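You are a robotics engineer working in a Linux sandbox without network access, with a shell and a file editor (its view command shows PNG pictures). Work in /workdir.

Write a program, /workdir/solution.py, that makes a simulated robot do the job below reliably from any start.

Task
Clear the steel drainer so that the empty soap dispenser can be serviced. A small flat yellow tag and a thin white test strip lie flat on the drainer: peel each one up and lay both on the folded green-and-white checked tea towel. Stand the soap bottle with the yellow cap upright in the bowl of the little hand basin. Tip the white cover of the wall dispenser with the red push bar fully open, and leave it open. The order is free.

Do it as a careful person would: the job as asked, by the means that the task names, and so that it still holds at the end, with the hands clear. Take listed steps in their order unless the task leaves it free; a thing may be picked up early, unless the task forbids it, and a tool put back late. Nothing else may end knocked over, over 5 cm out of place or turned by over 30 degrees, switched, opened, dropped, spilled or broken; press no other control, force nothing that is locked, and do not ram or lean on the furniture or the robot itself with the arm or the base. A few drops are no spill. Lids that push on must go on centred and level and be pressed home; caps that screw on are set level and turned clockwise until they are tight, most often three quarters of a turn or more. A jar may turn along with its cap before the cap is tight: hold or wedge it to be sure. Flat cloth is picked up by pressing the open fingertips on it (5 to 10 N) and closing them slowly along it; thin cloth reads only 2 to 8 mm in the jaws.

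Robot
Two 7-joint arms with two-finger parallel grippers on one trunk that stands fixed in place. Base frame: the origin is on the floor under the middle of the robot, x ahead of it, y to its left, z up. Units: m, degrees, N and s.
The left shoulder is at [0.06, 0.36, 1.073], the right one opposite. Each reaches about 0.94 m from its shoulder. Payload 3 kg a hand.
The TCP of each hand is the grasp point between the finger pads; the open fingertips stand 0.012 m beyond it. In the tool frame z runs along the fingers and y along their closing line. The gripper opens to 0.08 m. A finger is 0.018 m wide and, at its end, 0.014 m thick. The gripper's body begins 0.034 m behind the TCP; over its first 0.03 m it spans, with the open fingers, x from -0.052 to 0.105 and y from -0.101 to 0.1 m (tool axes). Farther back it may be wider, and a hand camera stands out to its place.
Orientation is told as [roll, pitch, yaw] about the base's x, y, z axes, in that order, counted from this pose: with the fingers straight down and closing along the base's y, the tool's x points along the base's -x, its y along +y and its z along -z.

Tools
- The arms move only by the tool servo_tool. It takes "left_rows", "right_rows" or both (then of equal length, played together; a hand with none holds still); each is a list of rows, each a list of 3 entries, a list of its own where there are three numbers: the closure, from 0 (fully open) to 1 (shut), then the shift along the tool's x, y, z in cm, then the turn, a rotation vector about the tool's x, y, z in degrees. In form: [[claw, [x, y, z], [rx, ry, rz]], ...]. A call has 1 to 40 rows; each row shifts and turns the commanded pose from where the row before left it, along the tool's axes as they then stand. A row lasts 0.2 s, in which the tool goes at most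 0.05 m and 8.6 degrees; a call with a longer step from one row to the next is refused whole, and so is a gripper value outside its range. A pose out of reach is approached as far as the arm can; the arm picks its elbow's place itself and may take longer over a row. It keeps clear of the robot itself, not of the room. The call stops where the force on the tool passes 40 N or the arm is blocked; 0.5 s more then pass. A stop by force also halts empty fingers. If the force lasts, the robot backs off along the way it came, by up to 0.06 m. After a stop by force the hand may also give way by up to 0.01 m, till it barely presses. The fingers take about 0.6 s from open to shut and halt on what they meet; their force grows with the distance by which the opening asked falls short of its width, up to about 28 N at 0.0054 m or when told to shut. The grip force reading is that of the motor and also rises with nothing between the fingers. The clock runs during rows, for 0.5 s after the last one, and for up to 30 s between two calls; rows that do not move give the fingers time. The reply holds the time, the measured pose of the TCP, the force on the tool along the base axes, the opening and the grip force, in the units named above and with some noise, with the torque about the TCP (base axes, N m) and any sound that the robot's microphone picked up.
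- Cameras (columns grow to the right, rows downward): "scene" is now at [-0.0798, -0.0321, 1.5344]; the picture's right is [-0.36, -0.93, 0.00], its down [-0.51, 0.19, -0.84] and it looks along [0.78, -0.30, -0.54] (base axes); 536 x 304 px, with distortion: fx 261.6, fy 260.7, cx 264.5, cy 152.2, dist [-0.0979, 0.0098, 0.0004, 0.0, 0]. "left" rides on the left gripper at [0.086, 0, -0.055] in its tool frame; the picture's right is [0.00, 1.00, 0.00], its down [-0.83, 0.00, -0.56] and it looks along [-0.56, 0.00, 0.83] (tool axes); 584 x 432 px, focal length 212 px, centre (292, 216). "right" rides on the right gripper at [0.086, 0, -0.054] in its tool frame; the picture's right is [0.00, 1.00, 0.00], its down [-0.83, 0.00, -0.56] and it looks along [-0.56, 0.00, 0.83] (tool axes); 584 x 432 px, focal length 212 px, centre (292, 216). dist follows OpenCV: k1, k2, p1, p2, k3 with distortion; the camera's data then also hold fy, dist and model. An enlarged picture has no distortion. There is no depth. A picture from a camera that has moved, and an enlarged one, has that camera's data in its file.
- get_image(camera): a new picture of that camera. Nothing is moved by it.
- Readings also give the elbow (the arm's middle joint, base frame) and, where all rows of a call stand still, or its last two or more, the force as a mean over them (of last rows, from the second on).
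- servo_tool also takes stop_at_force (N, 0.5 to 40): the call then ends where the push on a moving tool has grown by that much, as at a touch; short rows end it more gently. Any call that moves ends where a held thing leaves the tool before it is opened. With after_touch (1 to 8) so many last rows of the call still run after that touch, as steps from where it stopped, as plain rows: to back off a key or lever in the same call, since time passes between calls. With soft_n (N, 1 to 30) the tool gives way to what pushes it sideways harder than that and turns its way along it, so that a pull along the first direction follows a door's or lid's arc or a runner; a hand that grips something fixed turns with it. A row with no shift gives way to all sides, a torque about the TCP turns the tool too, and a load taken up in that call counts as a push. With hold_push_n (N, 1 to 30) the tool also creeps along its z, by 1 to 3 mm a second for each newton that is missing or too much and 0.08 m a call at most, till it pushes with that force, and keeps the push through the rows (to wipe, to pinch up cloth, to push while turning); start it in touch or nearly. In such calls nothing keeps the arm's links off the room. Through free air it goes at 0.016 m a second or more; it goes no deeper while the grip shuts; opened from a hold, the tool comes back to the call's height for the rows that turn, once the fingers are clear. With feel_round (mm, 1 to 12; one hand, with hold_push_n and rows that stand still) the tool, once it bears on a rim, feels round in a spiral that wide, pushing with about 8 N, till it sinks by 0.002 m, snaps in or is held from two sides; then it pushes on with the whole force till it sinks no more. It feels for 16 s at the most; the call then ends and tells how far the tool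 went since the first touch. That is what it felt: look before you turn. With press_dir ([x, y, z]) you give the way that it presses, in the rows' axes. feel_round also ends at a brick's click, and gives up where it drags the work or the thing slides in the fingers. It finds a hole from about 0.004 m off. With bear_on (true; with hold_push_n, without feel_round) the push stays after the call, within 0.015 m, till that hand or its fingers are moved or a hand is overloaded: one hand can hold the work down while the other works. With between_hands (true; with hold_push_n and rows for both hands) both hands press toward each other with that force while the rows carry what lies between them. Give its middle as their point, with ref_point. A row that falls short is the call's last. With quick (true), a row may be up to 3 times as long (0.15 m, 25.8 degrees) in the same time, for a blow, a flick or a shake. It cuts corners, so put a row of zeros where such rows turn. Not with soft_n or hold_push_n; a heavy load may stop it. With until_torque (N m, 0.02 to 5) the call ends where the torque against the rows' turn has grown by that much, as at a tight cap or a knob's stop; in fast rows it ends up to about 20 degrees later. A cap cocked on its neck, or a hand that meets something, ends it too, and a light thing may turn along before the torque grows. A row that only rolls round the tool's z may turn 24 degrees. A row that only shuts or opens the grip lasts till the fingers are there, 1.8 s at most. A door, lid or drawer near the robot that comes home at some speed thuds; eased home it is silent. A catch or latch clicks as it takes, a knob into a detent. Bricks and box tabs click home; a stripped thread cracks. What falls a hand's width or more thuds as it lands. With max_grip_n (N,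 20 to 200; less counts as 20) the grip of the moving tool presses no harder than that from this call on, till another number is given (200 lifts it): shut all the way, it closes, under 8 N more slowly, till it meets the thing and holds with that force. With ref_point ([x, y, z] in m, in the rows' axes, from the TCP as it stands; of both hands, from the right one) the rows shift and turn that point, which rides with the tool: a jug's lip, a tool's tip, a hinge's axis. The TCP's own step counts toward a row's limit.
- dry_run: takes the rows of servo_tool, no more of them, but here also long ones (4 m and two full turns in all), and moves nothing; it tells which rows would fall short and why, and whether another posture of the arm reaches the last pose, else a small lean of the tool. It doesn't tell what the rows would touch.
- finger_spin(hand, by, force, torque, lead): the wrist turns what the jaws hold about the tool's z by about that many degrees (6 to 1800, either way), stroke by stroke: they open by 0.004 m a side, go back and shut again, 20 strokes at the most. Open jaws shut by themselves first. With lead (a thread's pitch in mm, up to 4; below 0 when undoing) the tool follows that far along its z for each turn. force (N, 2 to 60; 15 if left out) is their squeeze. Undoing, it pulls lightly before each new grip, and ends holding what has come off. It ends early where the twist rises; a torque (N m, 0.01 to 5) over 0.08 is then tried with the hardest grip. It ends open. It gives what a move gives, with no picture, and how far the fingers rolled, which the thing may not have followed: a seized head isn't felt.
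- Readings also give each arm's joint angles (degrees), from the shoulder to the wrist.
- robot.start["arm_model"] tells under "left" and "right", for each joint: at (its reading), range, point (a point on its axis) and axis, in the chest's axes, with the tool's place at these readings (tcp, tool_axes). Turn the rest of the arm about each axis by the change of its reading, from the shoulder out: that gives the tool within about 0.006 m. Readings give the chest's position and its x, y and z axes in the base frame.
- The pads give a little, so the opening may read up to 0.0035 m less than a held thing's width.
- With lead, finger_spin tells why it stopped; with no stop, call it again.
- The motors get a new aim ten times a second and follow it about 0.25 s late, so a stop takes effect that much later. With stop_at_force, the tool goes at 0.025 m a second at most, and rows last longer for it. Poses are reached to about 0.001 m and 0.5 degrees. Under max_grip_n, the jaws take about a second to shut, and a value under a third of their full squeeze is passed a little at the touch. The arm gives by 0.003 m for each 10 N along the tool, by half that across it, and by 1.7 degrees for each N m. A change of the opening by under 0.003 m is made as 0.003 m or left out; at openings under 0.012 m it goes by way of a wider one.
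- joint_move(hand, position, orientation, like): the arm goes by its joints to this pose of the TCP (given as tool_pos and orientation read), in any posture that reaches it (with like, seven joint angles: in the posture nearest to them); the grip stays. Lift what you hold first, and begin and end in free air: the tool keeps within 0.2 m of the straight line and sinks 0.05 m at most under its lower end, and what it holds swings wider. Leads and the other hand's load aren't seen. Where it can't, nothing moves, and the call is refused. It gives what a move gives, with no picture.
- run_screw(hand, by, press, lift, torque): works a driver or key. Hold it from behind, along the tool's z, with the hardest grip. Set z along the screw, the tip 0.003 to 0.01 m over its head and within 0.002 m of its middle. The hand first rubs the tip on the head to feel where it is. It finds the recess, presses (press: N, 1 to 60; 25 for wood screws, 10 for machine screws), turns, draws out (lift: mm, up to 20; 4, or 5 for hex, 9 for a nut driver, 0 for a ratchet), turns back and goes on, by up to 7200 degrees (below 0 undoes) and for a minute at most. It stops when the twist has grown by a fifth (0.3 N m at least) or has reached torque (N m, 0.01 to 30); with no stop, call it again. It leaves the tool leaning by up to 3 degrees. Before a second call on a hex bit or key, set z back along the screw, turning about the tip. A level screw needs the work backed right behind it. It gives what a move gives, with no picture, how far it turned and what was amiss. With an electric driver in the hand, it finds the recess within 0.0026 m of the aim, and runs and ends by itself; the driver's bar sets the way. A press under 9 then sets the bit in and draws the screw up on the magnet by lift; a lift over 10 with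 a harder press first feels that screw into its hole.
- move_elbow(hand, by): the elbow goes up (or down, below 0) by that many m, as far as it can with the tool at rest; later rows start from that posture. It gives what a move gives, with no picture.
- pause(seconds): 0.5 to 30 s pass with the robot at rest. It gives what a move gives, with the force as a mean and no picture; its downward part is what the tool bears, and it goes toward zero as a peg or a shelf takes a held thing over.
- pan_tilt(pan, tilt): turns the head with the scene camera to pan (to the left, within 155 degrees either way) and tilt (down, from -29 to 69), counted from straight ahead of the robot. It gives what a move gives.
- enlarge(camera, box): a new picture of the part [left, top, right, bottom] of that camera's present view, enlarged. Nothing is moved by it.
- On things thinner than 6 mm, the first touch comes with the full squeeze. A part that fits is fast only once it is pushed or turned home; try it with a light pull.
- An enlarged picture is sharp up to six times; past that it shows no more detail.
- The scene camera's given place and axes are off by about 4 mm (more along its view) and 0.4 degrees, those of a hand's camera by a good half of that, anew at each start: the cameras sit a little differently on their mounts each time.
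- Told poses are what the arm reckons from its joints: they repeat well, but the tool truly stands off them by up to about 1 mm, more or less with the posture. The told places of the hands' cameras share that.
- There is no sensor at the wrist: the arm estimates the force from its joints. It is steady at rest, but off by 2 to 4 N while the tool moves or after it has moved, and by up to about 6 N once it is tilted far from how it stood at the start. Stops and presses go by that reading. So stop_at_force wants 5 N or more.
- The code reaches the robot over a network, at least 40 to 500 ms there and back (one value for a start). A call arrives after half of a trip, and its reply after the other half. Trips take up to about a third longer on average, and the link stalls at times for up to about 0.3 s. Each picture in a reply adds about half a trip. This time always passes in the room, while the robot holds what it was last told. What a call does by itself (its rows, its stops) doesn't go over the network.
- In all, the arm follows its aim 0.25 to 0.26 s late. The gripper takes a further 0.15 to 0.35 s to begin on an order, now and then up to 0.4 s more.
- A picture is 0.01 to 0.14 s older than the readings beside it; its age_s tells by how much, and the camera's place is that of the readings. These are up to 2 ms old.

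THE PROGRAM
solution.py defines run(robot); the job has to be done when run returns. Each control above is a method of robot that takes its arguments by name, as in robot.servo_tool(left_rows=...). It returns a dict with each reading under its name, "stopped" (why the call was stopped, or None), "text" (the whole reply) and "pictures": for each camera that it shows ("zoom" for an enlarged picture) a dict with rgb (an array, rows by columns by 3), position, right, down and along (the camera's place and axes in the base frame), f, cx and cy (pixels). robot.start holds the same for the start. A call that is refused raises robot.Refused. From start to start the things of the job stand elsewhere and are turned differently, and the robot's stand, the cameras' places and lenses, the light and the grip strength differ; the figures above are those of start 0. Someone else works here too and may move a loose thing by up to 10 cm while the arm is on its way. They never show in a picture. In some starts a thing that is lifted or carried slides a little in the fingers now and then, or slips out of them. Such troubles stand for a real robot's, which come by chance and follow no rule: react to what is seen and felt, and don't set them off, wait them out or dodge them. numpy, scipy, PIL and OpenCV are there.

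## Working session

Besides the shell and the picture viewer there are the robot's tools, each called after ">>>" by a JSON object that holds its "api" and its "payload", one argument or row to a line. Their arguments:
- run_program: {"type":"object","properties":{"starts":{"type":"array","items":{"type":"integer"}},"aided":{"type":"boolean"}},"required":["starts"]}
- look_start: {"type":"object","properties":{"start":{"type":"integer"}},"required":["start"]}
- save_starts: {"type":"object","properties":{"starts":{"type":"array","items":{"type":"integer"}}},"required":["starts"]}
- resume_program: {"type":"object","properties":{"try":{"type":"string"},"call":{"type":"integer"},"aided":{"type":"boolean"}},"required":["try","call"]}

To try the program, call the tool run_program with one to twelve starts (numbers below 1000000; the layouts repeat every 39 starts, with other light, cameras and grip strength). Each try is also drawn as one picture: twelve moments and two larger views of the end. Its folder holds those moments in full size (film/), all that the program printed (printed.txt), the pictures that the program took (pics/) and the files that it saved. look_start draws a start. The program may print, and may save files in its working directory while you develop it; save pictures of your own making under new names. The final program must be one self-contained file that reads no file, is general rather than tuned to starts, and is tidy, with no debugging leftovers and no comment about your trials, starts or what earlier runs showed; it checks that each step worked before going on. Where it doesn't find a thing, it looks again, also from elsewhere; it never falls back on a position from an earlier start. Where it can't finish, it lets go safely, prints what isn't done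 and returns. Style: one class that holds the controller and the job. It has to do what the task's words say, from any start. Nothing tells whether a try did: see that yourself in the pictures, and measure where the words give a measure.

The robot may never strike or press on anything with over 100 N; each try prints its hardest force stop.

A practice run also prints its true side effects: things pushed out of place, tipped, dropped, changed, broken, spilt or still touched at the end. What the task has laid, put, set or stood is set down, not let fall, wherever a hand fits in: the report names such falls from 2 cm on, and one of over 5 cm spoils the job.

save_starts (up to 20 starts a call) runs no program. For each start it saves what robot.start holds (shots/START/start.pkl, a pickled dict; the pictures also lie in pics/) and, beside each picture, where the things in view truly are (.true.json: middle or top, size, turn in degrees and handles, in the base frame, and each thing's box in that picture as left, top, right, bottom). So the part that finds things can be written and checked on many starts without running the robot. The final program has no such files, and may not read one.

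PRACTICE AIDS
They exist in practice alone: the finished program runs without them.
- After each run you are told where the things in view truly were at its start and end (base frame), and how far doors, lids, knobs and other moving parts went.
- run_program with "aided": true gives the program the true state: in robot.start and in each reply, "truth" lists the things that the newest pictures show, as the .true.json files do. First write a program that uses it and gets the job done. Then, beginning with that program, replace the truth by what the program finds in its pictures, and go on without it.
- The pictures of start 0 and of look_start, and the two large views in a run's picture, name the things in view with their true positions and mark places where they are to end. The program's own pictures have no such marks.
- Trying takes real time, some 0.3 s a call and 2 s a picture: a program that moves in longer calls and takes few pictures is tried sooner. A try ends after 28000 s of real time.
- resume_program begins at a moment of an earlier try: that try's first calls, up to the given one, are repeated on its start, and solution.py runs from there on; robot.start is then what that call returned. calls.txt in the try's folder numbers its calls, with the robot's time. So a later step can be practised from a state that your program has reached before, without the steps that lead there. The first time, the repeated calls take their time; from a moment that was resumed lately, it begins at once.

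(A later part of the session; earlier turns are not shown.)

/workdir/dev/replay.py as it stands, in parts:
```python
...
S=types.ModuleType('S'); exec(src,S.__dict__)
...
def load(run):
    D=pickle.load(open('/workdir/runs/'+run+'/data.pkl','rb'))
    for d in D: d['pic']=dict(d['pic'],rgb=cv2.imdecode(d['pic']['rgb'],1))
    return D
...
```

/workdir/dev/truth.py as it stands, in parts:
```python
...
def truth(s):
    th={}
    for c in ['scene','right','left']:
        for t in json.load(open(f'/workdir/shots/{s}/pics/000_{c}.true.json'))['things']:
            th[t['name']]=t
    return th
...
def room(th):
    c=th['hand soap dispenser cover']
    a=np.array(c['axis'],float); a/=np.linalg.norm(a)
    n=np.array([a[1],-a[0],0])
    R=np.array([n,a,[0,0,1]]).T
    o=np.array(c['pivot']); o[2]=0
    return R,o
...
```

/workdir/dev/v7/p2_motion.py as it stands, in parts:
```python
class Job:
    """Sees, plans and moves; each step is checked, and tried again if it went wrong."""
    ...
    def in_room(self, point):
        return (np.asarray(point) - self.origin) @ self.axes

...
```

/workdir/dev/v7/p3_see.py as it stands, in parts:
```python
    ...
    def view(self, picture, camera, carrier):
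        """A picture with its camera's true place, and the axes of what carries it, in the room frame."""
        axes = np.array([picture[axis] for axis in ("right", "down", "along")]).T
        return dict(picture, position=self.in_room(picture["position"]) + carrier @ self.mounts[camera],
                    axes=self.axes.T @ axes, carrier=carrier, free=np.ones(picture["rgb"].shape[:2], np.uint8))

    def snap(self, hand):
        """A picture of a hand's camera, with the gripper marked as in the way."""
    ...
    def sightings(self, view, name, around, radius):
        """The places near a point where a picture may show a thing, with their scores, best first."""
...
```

>>> {"api": "run_program", "payload": {
  "starts": [3990,3991,3992,3993,3994,3995,3996,3997,3998,3999,4000,4001]
}}

```text
start 3990: the program ran to its end; ended at 249 s after 165 calls; force stops 0; side effects: none; picture: runs/076_start3990/film.png
truly, at the start (base frame, m): plastic code tag middle [0.66, 0.079, 0.913], turned -9.0 degrees; folded tea towel middle [0.514, 0.538, 0.92], turned -33.0 degrees; sanitiser test stick middle [0.447, 0.277, 0.914], turned 109.0 degrees; hand soap refill middle [0.592, 0.203, 0.984], turned 29.0 degrees; hand soap dispenser cover middle [0.929, -0.158, 1.306], turned to 0.0 degrees (shut 0.0, open 85.0)
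truly, at the end (base frame, m): plastic code tag middle [0.508, 0.494, 0.93], turned -17.0 degrees; folded tea towel middle [0.514, 0.538, 0.92], turned -33.0 degrees; sanitiser test stick middle [0.522, 0.551, 0.931], turned 178.0 degrees; hand soap refill middle [0.814, -0.265, 0.852], turned -10.0 degrees; hand soap dispenser cover middle [0.89, -0.158, 1.448], turned to 85.0 degrees (shut 0.0, open 85.0); hand soap push bar middle [0.762, -0.158, 1.475], slid to -0.0 (shut 0.0, open 0.012)
truly, parts that move: hand soap dispenser cover turns from 0 (shut) to 85 (open) degrees: 0 at the start, 0 to 85 on the way, 85 at the end; hand soap push bar slides from 0 (shut) to 12 (open) mm: -0 at the start, -0 to -0 on the way, -0 at the end; hand sanitiser dispenser cover turns from 0 (shut) to 85 (open) degrees: 0 at the start, 0 to 0 on the way, 0 at the end; hand sanitiser push bar slides from 0 (shut) to 12 (open) mm: -0 at the start, -0 to -0 on the way, -0 at the end; towel dispenser cover turns from 0 (shut) to 54 (open) degrees: 0 at the start, 0 to 0 on the way, 0 at the end; right door of the right wall cupboard slides from 0 (shut) to 380 (open) mm: 0 at the start, 0 to 0 on the way, 0 at the end; upper linen drawer slides from 0 (shut) to 336 (open) mm: 0 at the start, 0 to 0 on the way, 0 at the end
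The job is done.

start 3991: the program ran to its end; ended at 291 s after 163 calls; force stops 0; side effects: none; picture: runs/076_start3991/film.png
truly, at the start (base frame, m): plastic code tag middle [0.359, 0.038, 0.913], turned 55.0 degrees; folded tea towel middle [0.672, 0.322, 0.92], turned -2.0 degrees; sanitiser test stick middle [0.346, 0.31, 0.914], turned 179.0 degrees; hand soap refill middle [0.607, 0.134, 0.984], turned 35.0 degrees; hand basin top [0.768, -0.287, 0.78], turned -90.0 degrees; hand soap dispenser cover middle [0.879, -0.208, 1.306], turned to 0.0 degrees (shut 0.0, open 85.0); right door of the right wall cupboard middle [0.574, 0.303, 1.834], slid to 0.0 (shut 0.0, open 0.38)
truly, at the end (base frame, m): plastic code tag middle [0.705, 0.294, 0.93], turned 74.0 degrees; folded tea towel middle [0.672, 0.322, 0.92], turned -2.0 degrees; sanitiser test stick middle [0.651, 0.315, 0.931], turned -125.0 degrees; hand soap refill middle [0.761, -0.313, 0.852], turned 0.0 degrees; hand soap dispenser cover middle [0.84, -0.208, 1.448], turned to 85.0 degrees (shut 0.0, open 85.0); hand soap push bar middle [0.712, -0.208, 1.475], slid to -0.0 (shut 0.0, open 0.012)
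truly, parts that move: hand soap dispenser cover turns from 0 (shut) to 85 (open) degrees: 0 at the start, 0 to 85 on the way, 85 at the end; right door of the right wall cupboard slides from 0 (shut) to 380 (open) mm: 0 at the start, 0 to 0 on the way, 0 at the end; hand soap push bar slides from 0 (shut) to 12 (open) mm: -0 at the start, -0 to -0 on the way, -0 at the end; hand sanitiser dispenser cover turns from 0 (shut) to 85 (open) degrees: 0 at the start, 0 to 0 on the way, 0 at the end; hand sanitiser push bar slides from 0 (shut) to 12 (open) mm: -0 at the start, -0 to -0 on the way, -0 at the end
The job is done.

start 3992: the program ran to its end; ended at 322 s after 214 calls; force stops 0; side effects: none; picture: runs/076_start3992/film.png
truly, at the start (base frame, m): plastic code tag middle [0.836, 0.014, 0.913], turned 142.0 degrees; folded tea towel middle [0.893, 0.27, 0.92], turned 60.0 degrees; sanitiser test stick middle [0.709, 0.021, 0.914], turned 98.0 degrees; hand soap refill middle [0.89, -0.155, 0.984], turned 149.0 degrees; hand basin top [0.623, -0.463, 0.78], turned -135.0 degrees; hand soap dispenser cover middle [0.757, -0.485, 1.306], turned to 0.0 degrees (shut 0.0, open 85.0)
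truly, at the end (base frame, m): plastic code tag middle [0.869, 0.242, 0.93], turned 150.0 degrees; folded tea towel middle [0.893, 0.27, 0.92], turned 60.0 degrees; sanitiser test stick middle [0.906, 0.28, 0.931], turned 117.0 degrees; hand soap refill middle [0.608, -0.485, 0.852], turned 119.0 degrees; hand soap dispenser cover middle [0.73, -0.458, 1.448], turned to 85.0 degrees (shut 0.0, open 85.0); hand soap push bar middle [0.639, -0.367, 1.474], slid to -0.0 (shut 0.0, open 0.012)
truly, parts that move: hand soap dispenser cover turns from 0 (shut) to 85 (open) degrees: 0 at the start, 0 to 85 on the way, 85 at the end; hand soap push bar slides from 0 (shut) to 12 (open) mm: -0 at the start, -0 to -0 on the way, -0 at the end; hand sanitiser dispenser cover turns from 0 (shut) to 85 (open) degrees: 0 at the start, 0 to 0 on the way, 0 at the end; hand sanitiser push bar slides from 0 (shut) to 12 (open) mm: -0 at the start, -0 to -0 on the way, -0 at the end
Trouble: the tag is not in the fingers.
The job is done.

start 3993: the program ran to its end; ended at 306 s after 177 calls; force stops 0; side effects: none; picture: runs/076_start3993/film.png
truly, at the start (base frame, m): plastic code tag middle [0.409, -0.245, 0.913], turned -57.0 degrees; folded tea towel middle [0.817, -0.12, 0.92], turned 167.0 degrees; sanitiser test stick middle [0.359, -0.144, 0.914], turned 90.0 degrees; hand soap refill middle [0.494, -0.033, 0.984], turned 78.0 degrees; hand basin top [0.411, -0.675, 0.78], turned -135.0 degrees; hand soap dispenser cover middle [0.545, -0.698, 1.306], turned to 0.0 degrees (shut 0.0, open 85.0)
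truly, at the end (base frame, m): plastic code tag middle [0.785, -0.124, 0.93], turned -90.0 degrees; folded tea towel middle [0.817, -0.12, 0.92], turned 167.0 degrees; sanitiser test stick middle [0.831, -0.07, 0.931], turned -178.0 degrees; hand soap refill middle [0.389, -0.692, 0.852], turned 43.0 degrees; hand soap dispenser cover middle [0.518, -0.67, 1.448], turned to 85.0 degrees (shut 0.0, open 85.0); hand soap push bar middle [0.427, -0.58, 1.475], slid to -0.0 (shut 0.0, open 0.012)
truly, parts that move: hand soap dispenser cover turns from 0 (shut) to 85 (open) degrees: 0 at the start, 0 to 85 on the way, 85 at the end; hand soap push bar slides from 0 (shut) to 12 (open) mm: -0 at the start, -0 to -0 on the way, -0 at the end; hand sanitiser dispenser cover turns from 0 (shut) to 85 (open) degrees: 0 at the start, 0 to 0 on the way, 0 at the end; hand sanitiser push bar slides from 0 (shut) to 12 (open) mm: -0 at the start, -0 to -0 on the way, -0 at the end; valve plunger slides from 0 (shut) to 5 (open) mm: -0 at the start, -0 to -0 on the way, -0 at the end
The job is done.

start 3994: the program ran to its end; ended at 496 s after 334 calls; force stops 0; side effects: none; picture: runs/076_start3994/film.png
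truly, at the start (base frame, m): plastic code tag middle [0.338, -0.089, 0.913], turned 145.0 degrees; folded tea towel middle [0.768, -0.093, 0.92], turned -157.0 degrees; sanitiser test stick middle [0.52, 0.143, 0.914], turned -137.0 degrees; hand soap refill middle [0.562, -0.032, 0.984], turned -94.0 degrees; hand basin top [0.411, -0.604, 0.78], turned -135.0 degrees; hand soap dispenser cover middle [0.545, -0.627, 1.306], turned to 0.0 degrees (shut 0.0, open 85.0)
truly, at the end (base frame, m): plastic code tag middle [0.743, -0.114, 0.93], turned 129.0 degrees; folded tea towel middle [0.768, -0.093, 0.92], turned -157.0 degrees; sanitiser test stick middle [0.75, -0.047, 0.931], turned -157.0 degrees; hand soap refill middle [0.39, -0.624, 0.852], turned -125.0 degrees; hand soap dispenser cover middle [0.518, -0.6, 1.448], turned to 85.0 degrees (shut 0.0, open 85.0); hand soap push bar middle [0.427, -0.509, 1.475], slid to -0.0 (shut 0.0, open 0.012)
truly, parts that move: hand soap dispenser cover turns from 0 (shut) to 85 (open) degrees: 0 at the start, 0 to 85 on the way, 85 at the end; hand soap push bar slides from 0 (shut) to 12 (open) mm: -0 at the start, -0 to -0 on the way, -0 at the end; hand sanitiser dispenser cover turns from 0 (shut) to 85 (open) degrees: 0 at the start, 0 to 0 on the way, 0 at the end; hand sanitiser push bar slides from 0 (shut) to 12 (open) mm: -0 at the start, -0 to -0 on the way, -0 at the end
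Trouble: the bottle is not in the fingers.
Trouble: the right arm was stopped: stopped (right hand): the held thing left the tool; the commanded pose is now the measured one.
Trouble: the bottle is nowhere to be seen.
Trouble: the bottle is not in the fingers.
The job is done.

start 3995: the program ran to its end; ended at 355 s after 210 calls; force stops 0; side effects: none; picture: runs/076_start3995/film.png
truly, at the start (base frame, m): plastic code tag middle [0.057, 0.775, 0.913], turned -6.0 degrees; folded tea towel middle [0.259, 1.055, 0.92], turned 91.0 degrees; sanitiser test stick middle [0.11, 0.627, 0.914], turned 151.0 degrees; hand soap refill middle [0.306, 0.759, 0.984], turned -127.0 degrees; hand basin top [0.746, 0.623, 0.78], turned -45.0 degrees; hand soap dispenser cover middle [0.768, 0.757, 1.306], turned to 0.0 degrees (shut 0.0, open 85.0); right door of the right wall cupboard middle [0.192, 0.902, 1.834], slid to 0.0 (shut 0.0, open 0.38)
truly, at the end (base frame, m): plastic code tag middle [0.267, 1.021, 0.93], turned 0.0 degrees; folded tea towel middle [0.259, 1.055, 0.92], turned 91.0 degrees; sanitiser test stick middle [0.263, 1.077, 0.931], turned -149.0 degrees; hand soap refill middle [0.761, 0.604, 0.852], turned -163.0 degrees; hand soap dispenser cover middle [0.741, 0.73, 1.448], turned to 85.0 degrees (shut 0.0, open 85.0)
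truly, parts that move: hand soap dispenser cover turns from 0 (shut) to 85 (open) degrees: 0 at the start, 0 to 85 on the way, 85 at the end; right door of the right wall cupboard slides from 0 (shut) to 380 (open) mm: 0 at the start, 0 to 0 on the way, 0 at the end; hand sanitiser dispenser cover turns from 0 (shut) to 85 (open) degrees: 0 at the start, 0 to 0 on the way, 0 at the end; hand sanitiser push bar slides from 0 (shut) to 12 (open) mm: -0 at the start, -0 to -0 on the way, -0 at the end; hand soap push bar slides from 0 (shut) to 12 (open) mm: -0 at the start, -0 to -0 on the way, -0 at the end
Trouble: the tag is not in the fingers.
The job is done.

start 3996: the program ran to its end; ended at 336 s after 210 calls; force stops 0; side effects: none; picture: runs/076_start3996/film.png
truly, at the start (base frame, m): plastic code tag middle [0.452, 0.53, 0.913], turned -2.0 degrees; folded tea towel middle [0.621, 0.807, 0.92], turned 173.0 degrees; sanitiser test stick middle [0.303, 0.531, 0.914], turned -56.0 degrees; hand soap refill middle [0.68, 0.424, 0.984], turned 72.0 degrees; hand soap dispenser cover middle [0.829, 0.142, 1.306], turned to 0.0 degrees (shut 0.0, open 85.0); upper linen drawer middle [0.573, -0.54, 1.074], slid to 0.0 (shut 0.0, open 0.336); hand sanitiser push bar middle [0.791, -0.036, 1.18], slid to -0.0 (shut 0.0, open 0.012); hand sanitiser dispenser cover middle [0.829, -0.036, 1.306], turned to 0.0 degrees (shut 0.0, open 85.0)
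truly, at the end (base frame, m): plastic code tag middle [0.618, 0.779, 0.93], turned -8.0 degrees; folded tea towel middle [0.621, 0.807, 0.92], turned 173.0 degrees; sanitiser test stick middle [0.624, 0.839, 0.931], turned -39.0 degrees; hand soap refill middle [0.716, 0.039, 0.852], turned 38.0 degrees; hand soap dispenser cover middle [0.79, 0.142, 1.448], turned to 85.0 degrees (shut 0.0, open 85.0); upper linen drawer middle [0.573, -0.54, 1.074], slid to 0.0 (shut 0.0, open 0.336)
truly, parts that move: hand soap dispenser cover turns from 0 (shut) to 85 (open) degrees: 0 at the start, 0 to 85 on the way, 85 at the end; upper linen drawer slides from 0 (shut) to 336 (open) mm: 0 at the start, 0 to 0 on the way, 0 at the end; hand sanitiser push bar slides from 0 (shut) to 12 (open) mm: -0 at the start, -0 to -0 on the way, -0 at the end; hand sanitiser dispenser cover turns from 0 (shut) to 85 (open) degrees: 0 at the start, 0 to 0 on the way, 0 at the end; hand soap push bar slides from 0 (shut) to 12 (open) mm: -0 at the start, -0 to -0 on the way, -0 at the end; towel dispenser cover turns from 0 (shut) to 54 (open) degrees: 0 at the start, 0 to 0 on the way, 0 at the end; right door of the right wall cupboard slides from 0 (shut) to 380 (open) mm: 0 at the start, 0 to 0 on the way, 0 at the end
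Trouble: the hand does not see the strip where it was.
The job is done.

start 3997: the program ran to its end; ended at 371 s after 211 calls; force stops 0; side effects: none; picture: runs/076_start3997/film.png
truly, at the start (base frame, m): plastic code tag middle [0.399, -0.055, 0.913], turned 133.0 degrees; folded tea towel middle [0.689, -0.272, 0.92], turned -103.0 degrees; sanitiser test stick middle [0.553, 0.191, 0.914], turned -161.0 degrees; hand soap refill middle [0.51, 0.004, 0.984], turned -120.0 degrees; hand basin top [0.411, -0.605, 0.78], turned -135.0 degrees; hand soap dispenser cover middle [0.545, -0.627, 1.306], turned to 0.0 degrees (shut 0.0, open 85.0)
truly, at the end (base frame, m): plastic code tag middle [0.657, -0.297, 0.93], turned 153.0 degrees; folded tea towel middle [0.69, -0.272, 0.92], turned -103.0 degrees; sanitiser test stick middle [0.687, -0.247, 0.931], turned 134.0 degrees; hand soap refill middle [0.39, -0.621, 0.852], turned -78.0 degrees; hand soap dispenser cover middle [0.518, -0.6, 1.448], turned to 85.0 degrees (shut 0.0, open 85.0); hand soap push bar middle [0.427, -0.509, 1.474], slid to -0.0 (shut 0.0, open 0.012)
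truly, parts that move: hand soap dispenser cover turns from 0 (shut) to 85 (open) degrees: 0 at the start, 0 to 85 on the way, 85 at the end; hand soap push bar slides from 0 (shut) to 12 (open) mm: -0 at the start, -0 to -0 on the way, -0 at the end; hand sanitiser dispenser cover turns from 0 (shut) to 85 (open) degrees: 0 at the start, 0 to 0 on the way, 0 at the end; hand sanitiser push bar slides from 0 (shut) to 12 (open) mm: -0 at the start, -0 to -0 on the way, -0 at the end
Trouble: the tag is not in the fingers.
The job is done.

start 3998: the program ran to its end; ended at 286 s after 164 calls; force stops 0; side effects: none; picture: runs/076_start3998/film.png
truly, at the start (base frame, m): plastic code tag middle [0.379, 0.035, 0.913], turned -30.0 degrees; folded tea towel middle [0.775, 0.351, 0.92], turned 12.0 degrees; sanitiser test stick middle [0.369, 0.313, 0.914], turned -110.0 degrees; hand soap refill middle [0.586, 0.202, 0.984], turned 23.0 degrees; hand soap dispenser cover middle [0.879, -0.208, 1.306], turned to 0.0 degrees (shut 0.0, open 85.0); right door of the right wall cupboard middle [0.574, 0.303, 1.834], slid to 0.0 (shut 0.0, open 0.38)
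truly, at the end (base frame, m): plastic code tag middle [0.792, 0.378, 0.93], turned -5.0 degrees; folded tea towel middle [0.775, 0.351, 0.92], turned 12.0 degrees; sanitiser test stick middle [0.737, 0.34, 0.931], turned -95.0 degrees; hand soap refill middle [0.766, -0.314, 0.852], turned -12.0 degrees; hand soap dispenser cover middle [0.84, -0.208, 1.448], turned to 85.0 degrees (shut 0.0, open 85.0); hand soap push bar middle [0.712, -0.208, 1.475], slid to -0.0 (shut 0.0, open 0.012)
truly, parts that move: hand soap dispenser cover turns from 0 (shut) to 85 (open) degrees: 0 at the start, 0 to 85 on the way, 85 at the end; right door of the right wall cupboard slides from 0 (shut) to 380 (open) mm: 0 at the start, 0 to 0 on the way, 0 at the end; hand soap push bar slides from 0 (shut) to 12 (open) mm: -0 at the start, -0 to -0 on the way, -0 at the end; hand sanitiser push bar slides from 0 (shut) to 12 (open) mm: -0 at the start, -0 to -0 on the way, -0 at the end; hand sanitiser dispenser cover turns from 0 (shut) to 85 (open) degrees: 0 at the start, 0 to 0 on the way, 0 at the end; towel dispenser cover turns from 0 (shut) to 54 (open) degrees: 0 at the start, 0 to 0 on the way, 0 at the end; sink tap spout turns from 0 (shut) to 88 (open) degrees: 0 at the start, 0 to 0 on the way, 0 at the end; sink tap lever turns from 0 (shut) to 30 (open) degrees: -0 at the start, -0 to -0 on the way, -0 at the end
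The job is done.

start 3999: the program ran to its end; ended at 251 s after 157 calls; force stops 0; side effects: none; picture: runs/076_start3999/film.png
truly, at the start (base frame, m): plastic code tag middle [0.324, 0.103, 0.913], turned 108.0 degrees; folded tea towel middle [0.493, 0.263, 0.92], turned -171.0 degrees; sanitiser test stick middle [0.422, -0.009, 0.914], turned 155.0 degrees; hand soap refill middle [0.754, -0.06, 0.984], turned -40.0 degrees; hand soap dispenser cover middle [0.879, -0.408, 1.306], turned to 0.0 degrees (shut 0.0, open 85.0)
truly, at the end (base frame, m): plastic code tag middle [0.466, 0.247, 0.93], turned 114.0 degrees; folded tea towel middle [0.493, 0.263, 0.92], turned -171.0 degrees; sanitiser test stick middle [0.515, 0.277, 0.931], turned 130.0 degrees; hand soap refill middle [0.767, -0.514, 0.852], turned -79.0 degrees; hand soap dispenser cover middle [0.84, -0.408, 1.448], turned to 85.0 degrees (shut 0.0, open 85.0); hand soap push bar middle [0.712, -0.408, 1.475], slid to -0.0 (shut 0.0, open 0.012); hand sanitiser dispenser cover middle [0.879, -0.586, 1.306], turned to 0.0 degrees (shut 0.0, open 85.0); hand sanitiser push bar middle [0.841, -0.586, 1.18], slid to -0.0 (shut 0.0, open 0.012)
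truly, parts that move: hand soap dispenser cover turns from 0 (shut) to 85 (open) degrees: 0 at the start, 0 to 85 on the way, 85 at the end; hand sanitiser dispenser cover turns from 0 (shut) to 85 (open) degrees: 0 at the start, 0 to 0 on the way, 0 at the end; hand sanitiser push bar slides from 0 (shut) to 12 (open) mm: -0 at the start, -0 to -0 on the way, -0 at the end; hand soap push bar slides from 0 (shut) to 12 (open) mm: -0 at the start, -0 to -0 on the way, -0 at the end; sink tap spout turns from 0 (shut) to 88 (open) degrees: 0 at the start, 0 to 0 on the way, 0 at the end; sink tap lever turns from 0 (shut) to 30 (open) degrees: -0 at the start, -0 to -0 on the way, -0 at the end
The job is done.

start 4000: the program ran to its end; ended at 270 s after 172 calls; force stops 0; side effects: none; picture: runs/076_start4000/film.png
truly, at the start (base frame, m): plastic code tag middle [0.316, 0.185, 0.913], turned -142.0 degrees; folded tea towel middle [0.763, 0.487, 0.92], turned 108.0 degrees; sanitiser test stick middle [0.335, 0.304, 0.914], turned -38.0 degrees; hand soap refill middle [0.48, 0.159, 0.984], turned -68.0 degrees; hand basin top [0.768, -0.187, 0.78], turned -90.0 degrees; hand soap dispenser cover middle [0.879, -0.108, 1.306], turned to 0.0 degrees (shut 0.0, open 85.0)
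truly, at the end (base frame, m): plastic code tag middle [0.738, 0.494, 0.93], turned -88.0 degrees; folded tea towel middle [0.763, 0.487, 0.92], turned 108.0 degrees; sanitiser test stick middle [0.794, 0.493, 0.931], turned -106.0 degrees; hand soap refill middle [0.766, -0.212, 0.852], turned -103.0 degrees; hand soap dispenser cover middle [0.84, -0.108, 1.448], turned to 85.0 degrees (shut 0.0, open 85.0); hand soap push bar middle [0.712, -0.108, 1.474], slid to -0.0 (shut 0.0, open 0.012); hand sanitiser dispenser cover middle [0.879, -0.286, 1.306], turned to 0.0 degrees (shut 0.0, open 85.0); hand sanitiser push bar middle [0.841, -0.286, 1.18], slid to -0.0 (shut 0.0, open 0.012)
truly, parts that move: hand soap dispenser cover turns from 0 (shut) to 85 (open) degrees: 0 at the start, 0 to 85 on the way, 85 at the end; hand soap push bar slides from 0 (shut) to 12 (open) mm: -0 at the start, -0 to -0 on the way, -0 at the end; hand sanitiser push bar slides from 0 (shut) to 12 (open) mm: -0 at the start, -0 to -0 on the way, -0 at the end; hand sanitiser dispenser cover turns from 0 (shut) to 85 (open) degrees: 0 at the start, 0 to 0 on the way, 0 at the end; upper linen drawer slides from 0 (shut) to 336 (open) mm: 0 at the start, 0 to 0 on the way, 0 at the end
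The job is done.

start 4001: the program ran to its end; ended at 455 s after 294 calls; force stops 0; side effects: none; picture: runs/076_start4001/film.png
truly, at the start (base frame, m): plastic code tag middle [0.464, 0.268, 0.913], turned -173.0 degrees; folded tea towel middle [0.76, 0.596, 0.92], turned 9.0 degrees; sanitiser test stick middle [0.547, 0.307, 0.914], turned -98.0 degrees; hand soap refill middle [0.619, 0.203, 0.984], turned -2.0 degrees; hand soap dispenser cover middle [0.879, -0.008, 1.306], turned to 0.0 degrees (shut 0.0, open 85.0); hand sanitiser push bar middle [0.841, -0.186, 1.18], slid to -0.0 (shut 0.0, open 0.012); hand sanitiser dispenser cover middle [0.879, -0.186, 1.306], turned to 0.0 degrees (shut 0.0, open 85.0); upper linen drawer middle [0.623, -0.69, 1.074], slid to 0.0 (shut 0.0, open 0.336)
truly, at the end (base frame, m): plastic code tag middle [0.772, 0.631, 0.93], turned -174.0 degrees; folded tea towel middle [0.76, 0.596, 0.92], turned 9.0 degrees; sanitiser test stick middle [0.762, 0.572, 0.931], turned 156.0 degrees; hand soap refill middle [0.767, -0.111, 0.852], turned 33.0 degrees; hand soap dispenser cover middle [0.84, -0.008, 1.448], turned to 85.0 degrees (shut 0.0, open 85.0); upper linen drawer middle [0.623, -0.69, 1.074], slid to 0.0 (shut 0.0, open 0.336)
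truly, parts that move: hand soap dispenser cover turns from 0 (shut) to 85 (open) degrees: 0 at the start, 0 to 85 on the way, 85 at the end; hand sanitiser push bar slides from 0 (shut) to 12 (open) mm: -0 at the start, -0 to -0 on the way, -0 at the end; hand sanitiser dispenser cover turns from 0 (shut) to 85 (open) degrees: 0 at the start, 0 to 0 on the way, 0 at the end; upper linen drawer slides from 0 (shut) to 336 (open) mm: 0 at the start, 0 to 0 on the way, 0 at the end; hand soap push bar slides from 0 (shut) to 12 (open) mm: -0 at the start, -0 to -0 on the way, -0 at the end; valve plunger slides from 0 (shut) to 5 (open) mm: -0 at the start, -0 to -0 on the way, -0 at the end; right door of the right wall cupboard slides from 0 (shut) to 380 (open) mm: 0 at the start, 0 to 0 on the way, 0 at the end; left door of the right wall cupboard slides from 0 (shut) to 380 (open) mm: 0 at the start, 0 to 0 on the way, 0 at the end
Trouble: neither arm can take the tag.
The job is done.
```

View /workdir/runs/076_start3994/film.png

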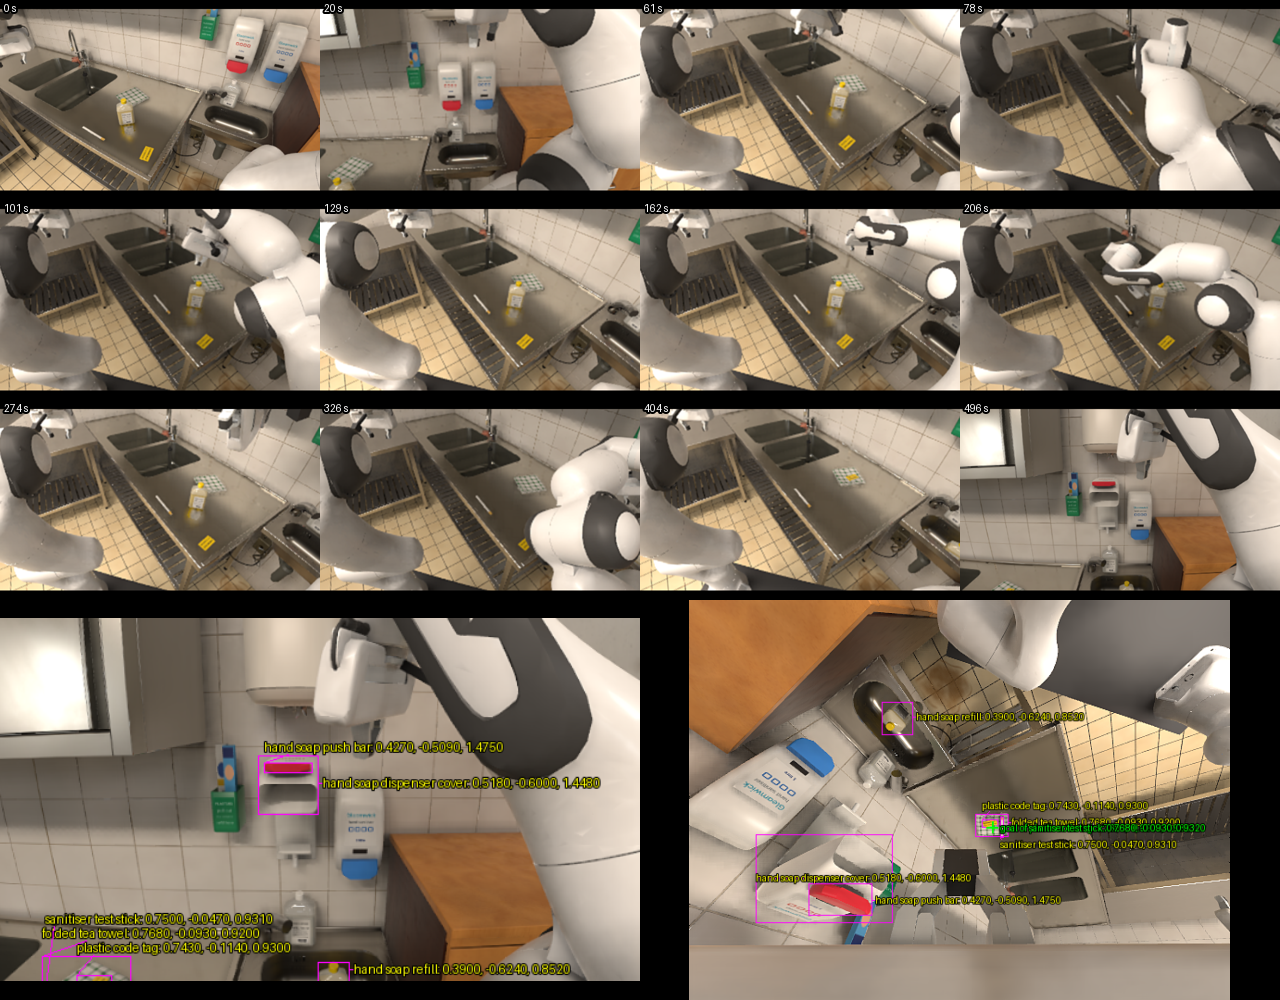

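```bash
cd /workdir; cat > dev/pics.py <<'E'
import sys,cv2,numpy as np,glob
ims=[]
for a in sys.argv[1:]:
    run,ids=a.split('#')
    for i in ids.split(','):
        f=glob.glob('/workdir/runs/%s/pics/%03d_*.png'%(run,int(i)))[0]
        im=cv2.resize(cv2.imread(f),(440,325),interpolation=cv2.INTER_AREA); cv2.putText(im,run[-4:]+' '+f.split('/')[-1],(3,16),0,0.55,(0,255,255),2); ims.append(im)
while len(ims)%3: ims.append(0*ims[0])
cv2.imwrite('/workdir/view/d.png',np.vstack([np.hstack(ims[i:i+3]) for i in range(0,len(ims),3)]))
E
for r in 3994 3996 4001; do echo $r; ls runs/076_start$r/pics | grep png | sed 's/.png//; s/_zoom/z/; s/_right/R/; s/_left/L/' | tr '\n' ' '; echo; done; awk '{printf "%s:%s:%s ", $1,int($2),substr($4,1,3)}' runs/076_start3994/calls.txt | cut -c1-3200
```

```text
3994
000L 000R 000_scene 002z 004z 014R 023z 025z 028z 030z 033z 046R 048R 059z 061z 064z 066z 068z 070z 073z 075z 077z 079z 082z 100L 106L 126R 138R 143R 151z 153z 156z 158z 160z 164L 189z 191z 193z 196z 198z 205L 226R 228R 242R 260z 262z 264z 266z 272R 274R 282R 289R 298z 300z 302z 304z 312R 314R 322R 328R 335z 337z 339z 342z 352R 361R 367z 369z 371z 373z 375z 
3996
000L 000R 000_scene 002z 004z 014L 021z 024z 026z 028z 031z 040L 042L 058L 067z 069z 071z 074z 081L 084L 092L 099L 110z 112z 114z 116z 132L 134L 137L 151z 153z 156z 158z 160z 174L 176L 184L 191L 202z 204z 206z 208z 218R 227R 235z 237z 239z 241z 243z 
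4001
000L 000R 000_scene 002z 004z 015R 021z 024z 026z 028z 031z 040R 042R 058R 071z 073z 076z 078z 086L 088L 090L 100z 102z 104z 107z 115L 117L 126L 133L 144z 146z 148z 151z 157R 165R 181L 183L 191L 197L 209z 211z 214z 216z 226L 228L 230L 238L 244L 254z 256z 258z 260z 269L 271L 278L 285L 294z 296z 298z 300z 311R 321R 327z 329z 331z 333z 335z 
1:1:pan 2:1:enl 3:2:pan 4:2:enl 5:5:joi 6:6:joi 7:7:joi 8:8:joi 9:10:joi 10:12:joi 11:14:ser 12:14:get 13:15:joi 14:16:joi 15:17:joi 16:19:joi 17:20:joi 18:22:pan 19:22:enl 20:24:pan 21:24:enl 22:25:pan 23:25:enl 24:27:pan 25:27:enl 26:33:pan 27:33:enl 28:55:joi 29:57:joi 30:58:joi 31:60:joi 32:62:joi 33:64:joi 34:65:joi 35:66:joi 36:68:ser 37:68:get 38:69:ser 39:69:get 40:70:ser 41:72:ser 42:73:ser 43:75:ser 44:77:pau 45:77:joi 46:79:pau 47:80:pan 48:80:enl 49:81:pan 50:82:enl 51:84:pan 52:84:enl 53:85:pan 54:85:enl 55:86:pan 56:87:enl 57:88:pan 58:88:enl 59:89:pan 60:89:enl 61:91:pan 62:91:enl 63:93:pan 64:93:enl 65:94:pan 66:94:enl 67:96:pan 68:96:enl 69:98:joi 70:99:joi 71:101:joi 72:102:joi 73:103:joi 74:105:joi 75:106:joi 76:108:joi 77:110:joi 78:111:joi 79:112:joi 80:114:joi 81:116:joi 82:118:ser 83:118:get 84:120:joi 85:122:joi 86:123:joi 87:124:ser 88:124:get 89:127:joi 90:129:joi 91:130:joi 92:132:joi 93:133:joi 94:134:joi 95:136:joi 96:137:joi 97:138:joi 98:140:joi 99:141:joi 100:143:joi 101:144:joi 102:146:joi 103:148:joi 104:150:ser 105:150:get 106:153:joi 107:154:joi 108:155:joi 109:157:joi 110:158:joi 111:159:joi 112:161:joi 113:162:joi 114:163:ser 115:163:get 116:166:joi 117:167:joi 118:169:joi 119:170:ser 120:170:get 121:173:pau 122:174:joi 123:175:joi 124:176:joi 125:178:joi 126:179:pan 127:179:enl 128:181:pan 129:181:enl 130:183:pan 131:183:enl 132:184:pan 133:184:enl 134:186:pan 135:186:enl 136:187:joi 137:190:joi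 138:191:ser 139:191:get 140:194:joi 141:196:joi 142:197:joi 143:198:joi 144:200:joi 145:201:joi 146:202:joi 147:204:ser 148:206:ser 149:209:ser 150:210:ser 151:211:ser 152:212:pau 153:214:ser 154:216:joi 155:217:joi 156:218:joi 157:220:joi 158:222:joi 159:223:joi 160:225:pan 161:225:enl 162:226:pan 163:226:enl 164:227:pan 165:227:enl 166:229:pan 167:229:enl 168:230:pan 169:230:enl 170:232:joi 171:233:joi 172:235:joi 173:237:joi 174:238:joi 175:239:ser 176:239:get 177:259:joi 178:261:joi 179:263:joi 180:265:joi 181:267:joi 182:269:joi 183:270:joi 184:271:joi 185:272:joi 186:273:joi 187:275:joi 188:276:joi 189:277:joi 190:279:joi 191:280:joi 192:281:joi 193:282:joi 194:284:ser 195:284:get 196:285:ser 197:285:get 198:287:ser 199:288:ser 200:290:ser 201:291:ser 202:300:ser 203:309:ser 204:314:ser 205:317:ser 206:319:ser 207:320:ser 208:322:ser 209:322:get 210:324:ser 211:326:joi 212:327:joi 213:329:joi 214:330:joi 215:332:joi 216:333:joi 217:335:joi 218:336:joi 219:337:joi 220:338:joi 221:340:joi 222:341:joi 223:343:joi 224:344:pan 225:344:enl 226:346:pan 227:346:enl 228:347:pan 229:347:enl 230:349:pan 231:349:enl 232:354:joi 233:356:joi 234:357:joi 235:358:joi 236:360:ser 237:360:get 238:361:ser 239:361:get 240:362:ser 241:364:ser 242:366:ser 243:368:ser 244:369:ser 245:374:ser 246:374:get 247:375:ser 248:376:ser 249:379:ser 250:380:ser 251:382:ser 252:382:get 253:385:joi 254:386:joi 255:388:joi 256:389:joi 257:391:joi 258:393:joi 259:394:joi 260:395:pan 261:395:enl 262:397:pan 263:397:enl 264:399:pan 265:399:enl 266:400:pan 267:400:enl 268:403:joi 269:404:joi 270:407:joi 271:408:joi 272:409:joi 273:411:ser 274:411:get 275:413:ser 276:413:get 277:415:ser 278:416:ser 279:419:ser 280:420:ser 281:421:ser 282:425:ser 28
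```

```bash
cd /workdir; python dev/pics.py 076_start3994#46,48,61,64,66,100,106,126,138,153,164,226; cat dev/replay.py; cat dev/data.py; ls runs/076_start3994/pics | grep json | head -3; cat runs/076_start3994/pics/064_zoom.json
```

```text
import sys,types,importlib.util,pickle,cv2,numpy as np
src=''.join(open('/workdir/dev/'+f).read() for f in ('p1_head.py','p1b_vision.py','p2_motion.py','p3_see.py','p4_job.py'))
S=types.ModuleType('S'); exec(src,S.__dict__)
NAMES=dict(tag='plastic code tag',strip='sanitiser test stick',towel='folded tea towel',bottle='hand soap refill')
def load(run):
    D=pickle.load(open('/workdir/runs/'+run+'/data.pkl','rb'))
    for d in D: d['pic']=dict(d['pic'],rgb=cv2.imdecode(d['pic']['rgb'],1))
    return D
def job(d):
    j=S.Job.__new__(S.Job); j.state=d['state']; j.origin=d['origin']; j.axes=d['axes']; j.mounts=d['mounts']; j.gap=d['gap']
    j.things={k:S.Thing(*v) for k,v in d['things'].items()}; j.vouched=set(); j.glimpses={}
    if d['cam'] in S.HANDS:
        j.call=lambda *a,**k:dict(pictures={d['cam']:d['pic']}); v=j.snap(d['cam'])
    else: v=j.view(d['pic'],'scene',d['carrier'])
    return j,v
def true(j,d,name):
    t=d['truth'].get(NAMES[name])
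    if t is None: return None
    return S.Thing(j.in_room(t['centre']),np.radians(t['yaw'])-np.arctan2(j.axes[1,0],j.axes[0,0]))
import pickle,glob,cv2,numpy as np,sys
from truth import *
NAMES=dict(tag='plastic code tag',strip='sanitiser test stick',towel='folded tea towel',bottle='hand soap refill')
def records(run):
    s=int(run.split('start')[-1]); R,o=room(truth(s%39))
    D=pickle.load(open(run+'/data.pkl','rb'))
    c=[d['truth'].get('hand soap dispenser cover') for d in D]; c=[x for x in c if x]
    if c: R,o=room({'hand soap dispenser cover':c[0]})
    ry=np.arctan2(R[1,0],R[0,0])
    for i,d in enumerate(D):
        p=dict(d['pic']); p['rgb']=cv2.imdecode(p['rgb'],1)
        d['pic']=p; d['R'],d['o']=R,o; d['id']=f"{run.split('/')[-1]}#{i}"; d['s']=s
        ax=np.array([p[a] for a in ('right','down','along')]).T
        d['view']=dict(p,position=(np.array(p['position'])-o)@R,axes=R.T@ax,hand=d['cam'] if d['cam'] in('left','right') else None)
        d['T']={}
        for k,n in NAMES.items():
            t=d['truth'].get(n)
            if t:
                q=(np.array(t['centre'])-o)@R; q[2]=t['foot_top_z'][0]; d['T'][k]=(q,np.radians(t['yaw'])-ry,n in d['seen'],t)
        yield d
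def sheet(ims,labels,path,cols,scale=1.0):
    H=int(max(i.shape[0] for i in ims)*scale); W=int(max(i.shape[1] for i in ims)*scale)
    out=np.zeros((H*((len(ims)+cols-1)//cols),W*cols,3),np.uint8)
    for k,(im,l) in enumerate(zip(ims,labels)):
        if im.ndim==2: im=np.repeat(im[...,None],3,2)
        im=cv2.resize(np.clip(np.nan_to_num(im),0,255).astype(np.uint8)[:,:,::-1],None,fx=scale,fy=scale,interpolation=cv2.INTER_AREA)[:H,:W]
        y,x=H*(k//cols),W*(k%cols); out[y:y+im.shape[0],x:x+im.shape[1]]=im
        cv2.putText(out,l,(x+3,y+12),0,0.4,(0,255,255),1)
    cv2.imwrite(path,out)
if __name__=='__main__':
    D=list(records(sys.argv[1]))
    print([(d['kind'],d['pic']['rgb'].shape[:2],round(d['pic']['f'])) for d in D])
    sheet([d['pic']['rgb'] for d in D],[d['id'][-3:]+d['kind'] for d in D],'/workdir/view/d.png',6,0.5)
000_left.json
000_right.json
000_scene.json
{"position": [-0.0836, 0.0018, 1.5131], "right": [0.0222, -0.9998, 0.0], "down": [-0.7327, -0.0163, -0.6803], "along": [0.6802, 0.0151, -0.7329], "f": 834.4, "cx": 272.5, "cy": 142.8, "age_s": 0.047}
```

View /workdir/view/d.png

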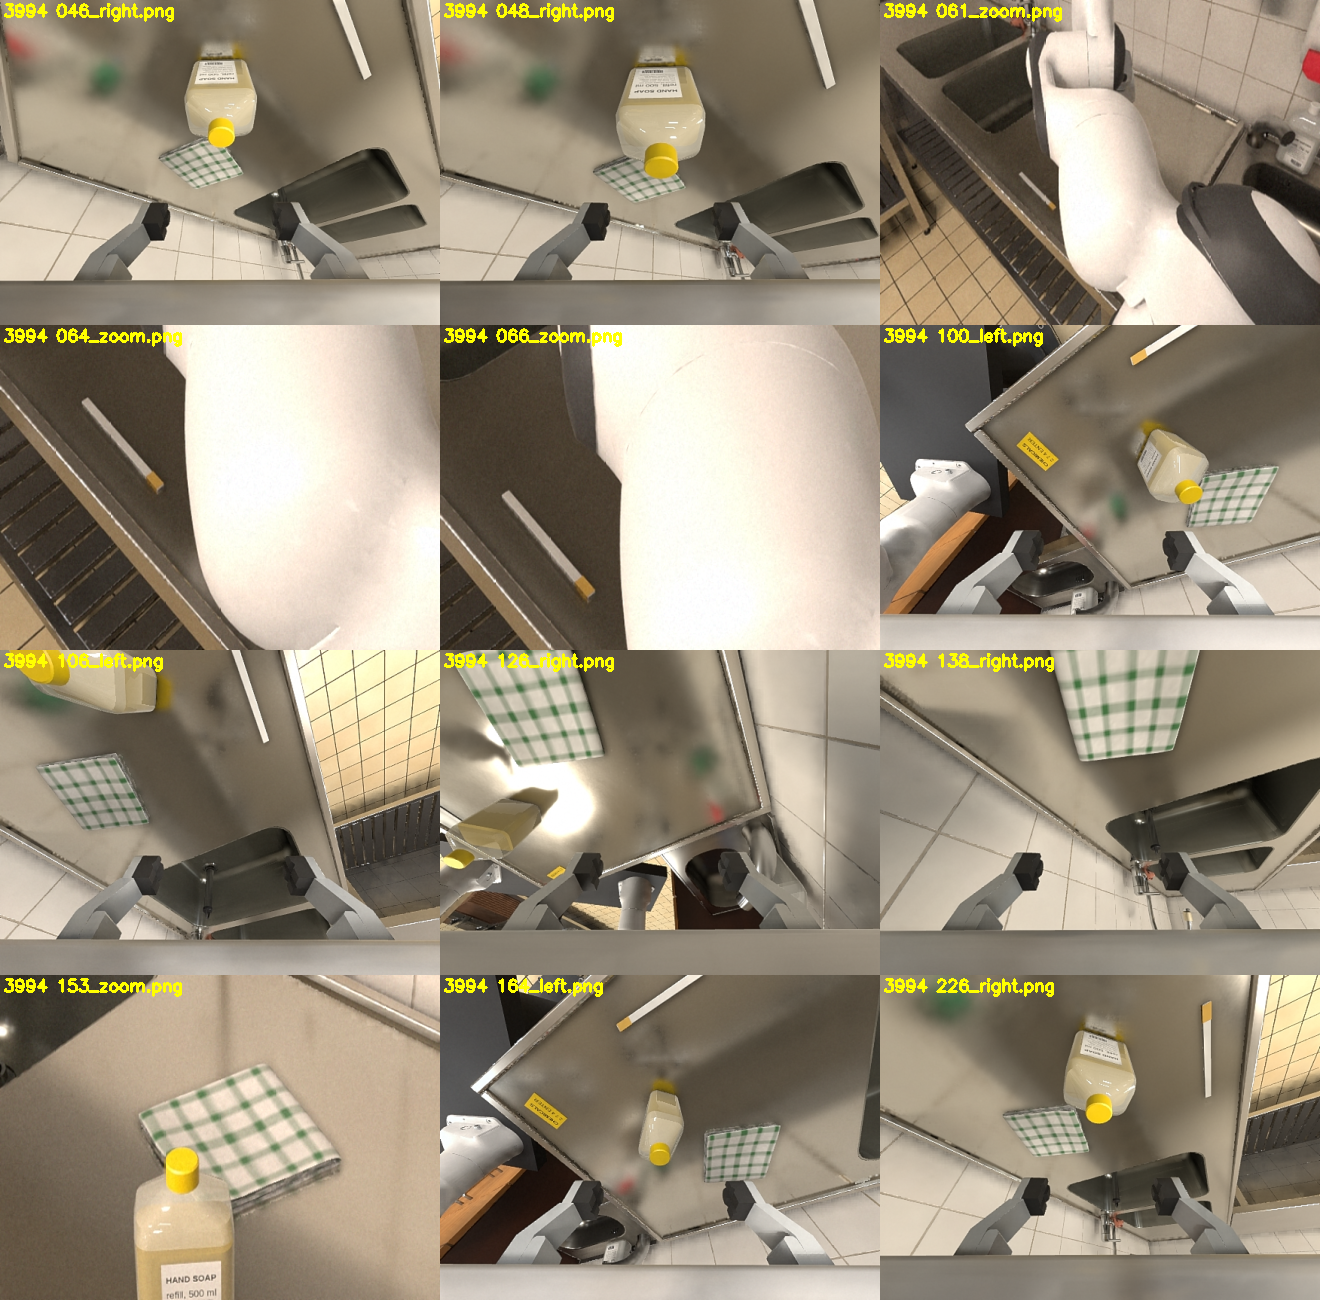

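```bash
cd /workdir/dev; cat truth.py; cat > rp2.py <<'E'
from replay import *
from truth import truth, room
import json,glob
def pic(run,i,things={},gap=0.08):
    s=int(run.split('start')[-1]); R,o=room(truth(s%39))
    f=glob.glob('/workdir/runs/%s/pics/%03d_*.png'%(run,i))[0]; cam=f.split('_')[-1][:-4]
    p=json.load(open(f[:-4]+'.json')); p={k:np.array(v) if isinstance(v,list) else v for k,v in p.items()}; p['rgb']=cv2.imread(f)[:,:,::-1].copy()
    j=S.Job.__new__(S.Job); j.origin=o; j.axes=R; j.mounts={c:np.zeros(3) for c in ('scene','left','right')}
    j.things=dict(things); j.vouched=set(); j.glimpses={}
    if cam in S.HANDS:
        A=np.array([p[a] for a in ('right','down','along')]).T@np.array([[0,1,0],[-.829,0,-.559],[-.559,0,.829]])
        j.pose=lambda h:(j.in_room(p['position']-A@S.CAMERA),R.T@A); j.opening=lambda h:gap
        j.call=lambda *a,**k:dict(pictures={cam:p}); v=j.snap(cam)
    else: v=j.view(p,'scene',np.eye(3))
    return j,v
def fmt(x): return None if x is None else (round(float(x[0]),2),np.round(x[1].at,3).tolist(),round(np.degrees(x[1].yaw)))
E
cat > /tmp/a.py <<'E'
from rp2 import *
for i in (46,100,164,226):
    j,v=pic('076_start3994',i)
    b=j.in_room([0.562,-0.032,0.912]); print(i,'bottle',b.round(3),'cam',v['position'].round(3))
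    for g in ('bottle',S.FALLEN):
        print('  ',g,[fmt(x) for x in j.sightings(v,g,b,0.13)[:2]])
        if g!='bottle': print('  ',[fmt(x) for w in S.product((-.1,.1),repeat=2) for x in j.sightings(v,g,b+[*w,0],0.11)[:1]])
E
PYTHONPATH=. python /tmp/a.py
```

```text
import json,pickle,numpy as np
def truth(s):
    th={}
    for c in ['scene','right','left']:
        for t in json.load(open(f'/workdir/shots/{s}/pics/000_{c}.true.json'))['things']:
            th[t['name']]=t
    return th
def start(s): return pickle.load(open(f'/workdir/shots/{s}/start.pkl','rb'))
def room(th):
    c=th['hand soap dispenser cover']
    a=np.array(c['axis'],float); a/=np.linalg.norm(a)
    n=np.array([a[1],-a[0],0])
    R=np.array([n,a,[0,0,1]]).T
    o=np.array(c['pivot']); o[2]=0
    return R,o
if __name__=='__main__':
    for s in range(39):
        th=truth(s); R,o=room(th)
        f=lambda p:np.round(R.T@(np.array(p)-o),3)[:2]
        yaw=np.degrees(np.arctan2(R[1,0],R[0,0]))
        print(s,'yaw %.0f'%yaw,'robot',f([0,0,0]),*[f"{n.split()[-1]}{f(th[n]['centre'])}{(th[n]['yaw']-yaw+180)%360-180:.0f}" for n in ['plastic code tag','sanitiser test stick','folded tea towel','hand soap refill']])
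    print(json.dumps(truth(11)))Traceback (most recent call last):
  File "/tmp/a.py", line 1, in <module>
    from rp2 import *
  File "/workdir/dev/rp2.py", line 1, in <module>
    from replay import *
  File "/workdir/dev/replay.py", line 1, in <module>
    import sys,types,importlib.util,pickle,cv2,numpy as np
ModuleNotFoundError: No module named 'cv2'
```

```bash
cd /workdir/dev; echo $PYTHONPATH | cut -c1-300; cp /tmp/a.py a_.py; python a_.py
```

```text
46 bottle [-0.467  0.433  0.912] cam [-0.544  0.367  1.172]
   bottle [(0.96, [-0.467, 0.433, 0.912], 0)]
   fallen bottle [(0.53, [-0.444, 0.465, 0.912], 48), (0.53, [-0.339, 0.49, 0.912], 162)]
   [(0.53, [-0.462, 0.423, 0.912], 48), (0.43, [-0.674, 0.545, 0.912], 168), (0.43, [-0.429, 0.258, 0.912], 294), (0.49, [-0.447, 0.445, 0.912], 198)]
100 bottle [-0.467  0.433  0.912] cam [-0.624  0.399  1.207]
   bottle [(0.98, [-0.471, 0.437, 0.912], 0), (0.56, [-0.597, 0.311, 0.912], 0)]
   fallen bottle [(0.59, [-0.469, 0.435, 0.912], 180), (0.59, [-0.342, 0.493, 0.912], 222)]
   [(0.54, [-0.469, 0.428, 0.912], 174), (0.57, [-0.459, 0.438, 0.912], 180), (0.53, [-0.442, 0.435, 0.912], 12), (0.55, [-0.469, 0.435, 0.912], 180)]
164 bottle [-0.467  0.433  0.912] cam [-0.586  0.503  1.207]
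   bottle [(0.98, [-0.471, 0.435, 0.912], 0), (0.56, [-0.587, 0.363, 0.912], 0)]
   fallen bottle [(0.61, [-0.464, 0.433, 0.912], 144), (0.54, [-0.434, 0.41, 0.912], 324)]
   [(0.52, [-0.469, 0.423, 0.912], 144), (0.75, [-0.464, 0.433, 0.912], 144), (0.53, [-0.464, 0.435, 0.912], 144), (0.56, [-0.472, 0.425, 0.912], 132)]
226 bottle [-0.467  0.433  0.912] cam [-0.525  0.346  1.172]
   bottle [(0.99, [-0.471, 0.435, 0.912], 0)]
   fallen bottle [(0.53, [-0.459, 0.473, 0.912], 60), (0.52, [-0.344, 0.49, 0.912], 162)]
   [(0.49, [-0.472, 0.43, 0.912], 60), (0.5, [-0.457, 0.455, 0.912], 222), (0.49, [-0.459, 0.473, 0.912], 54)]
```

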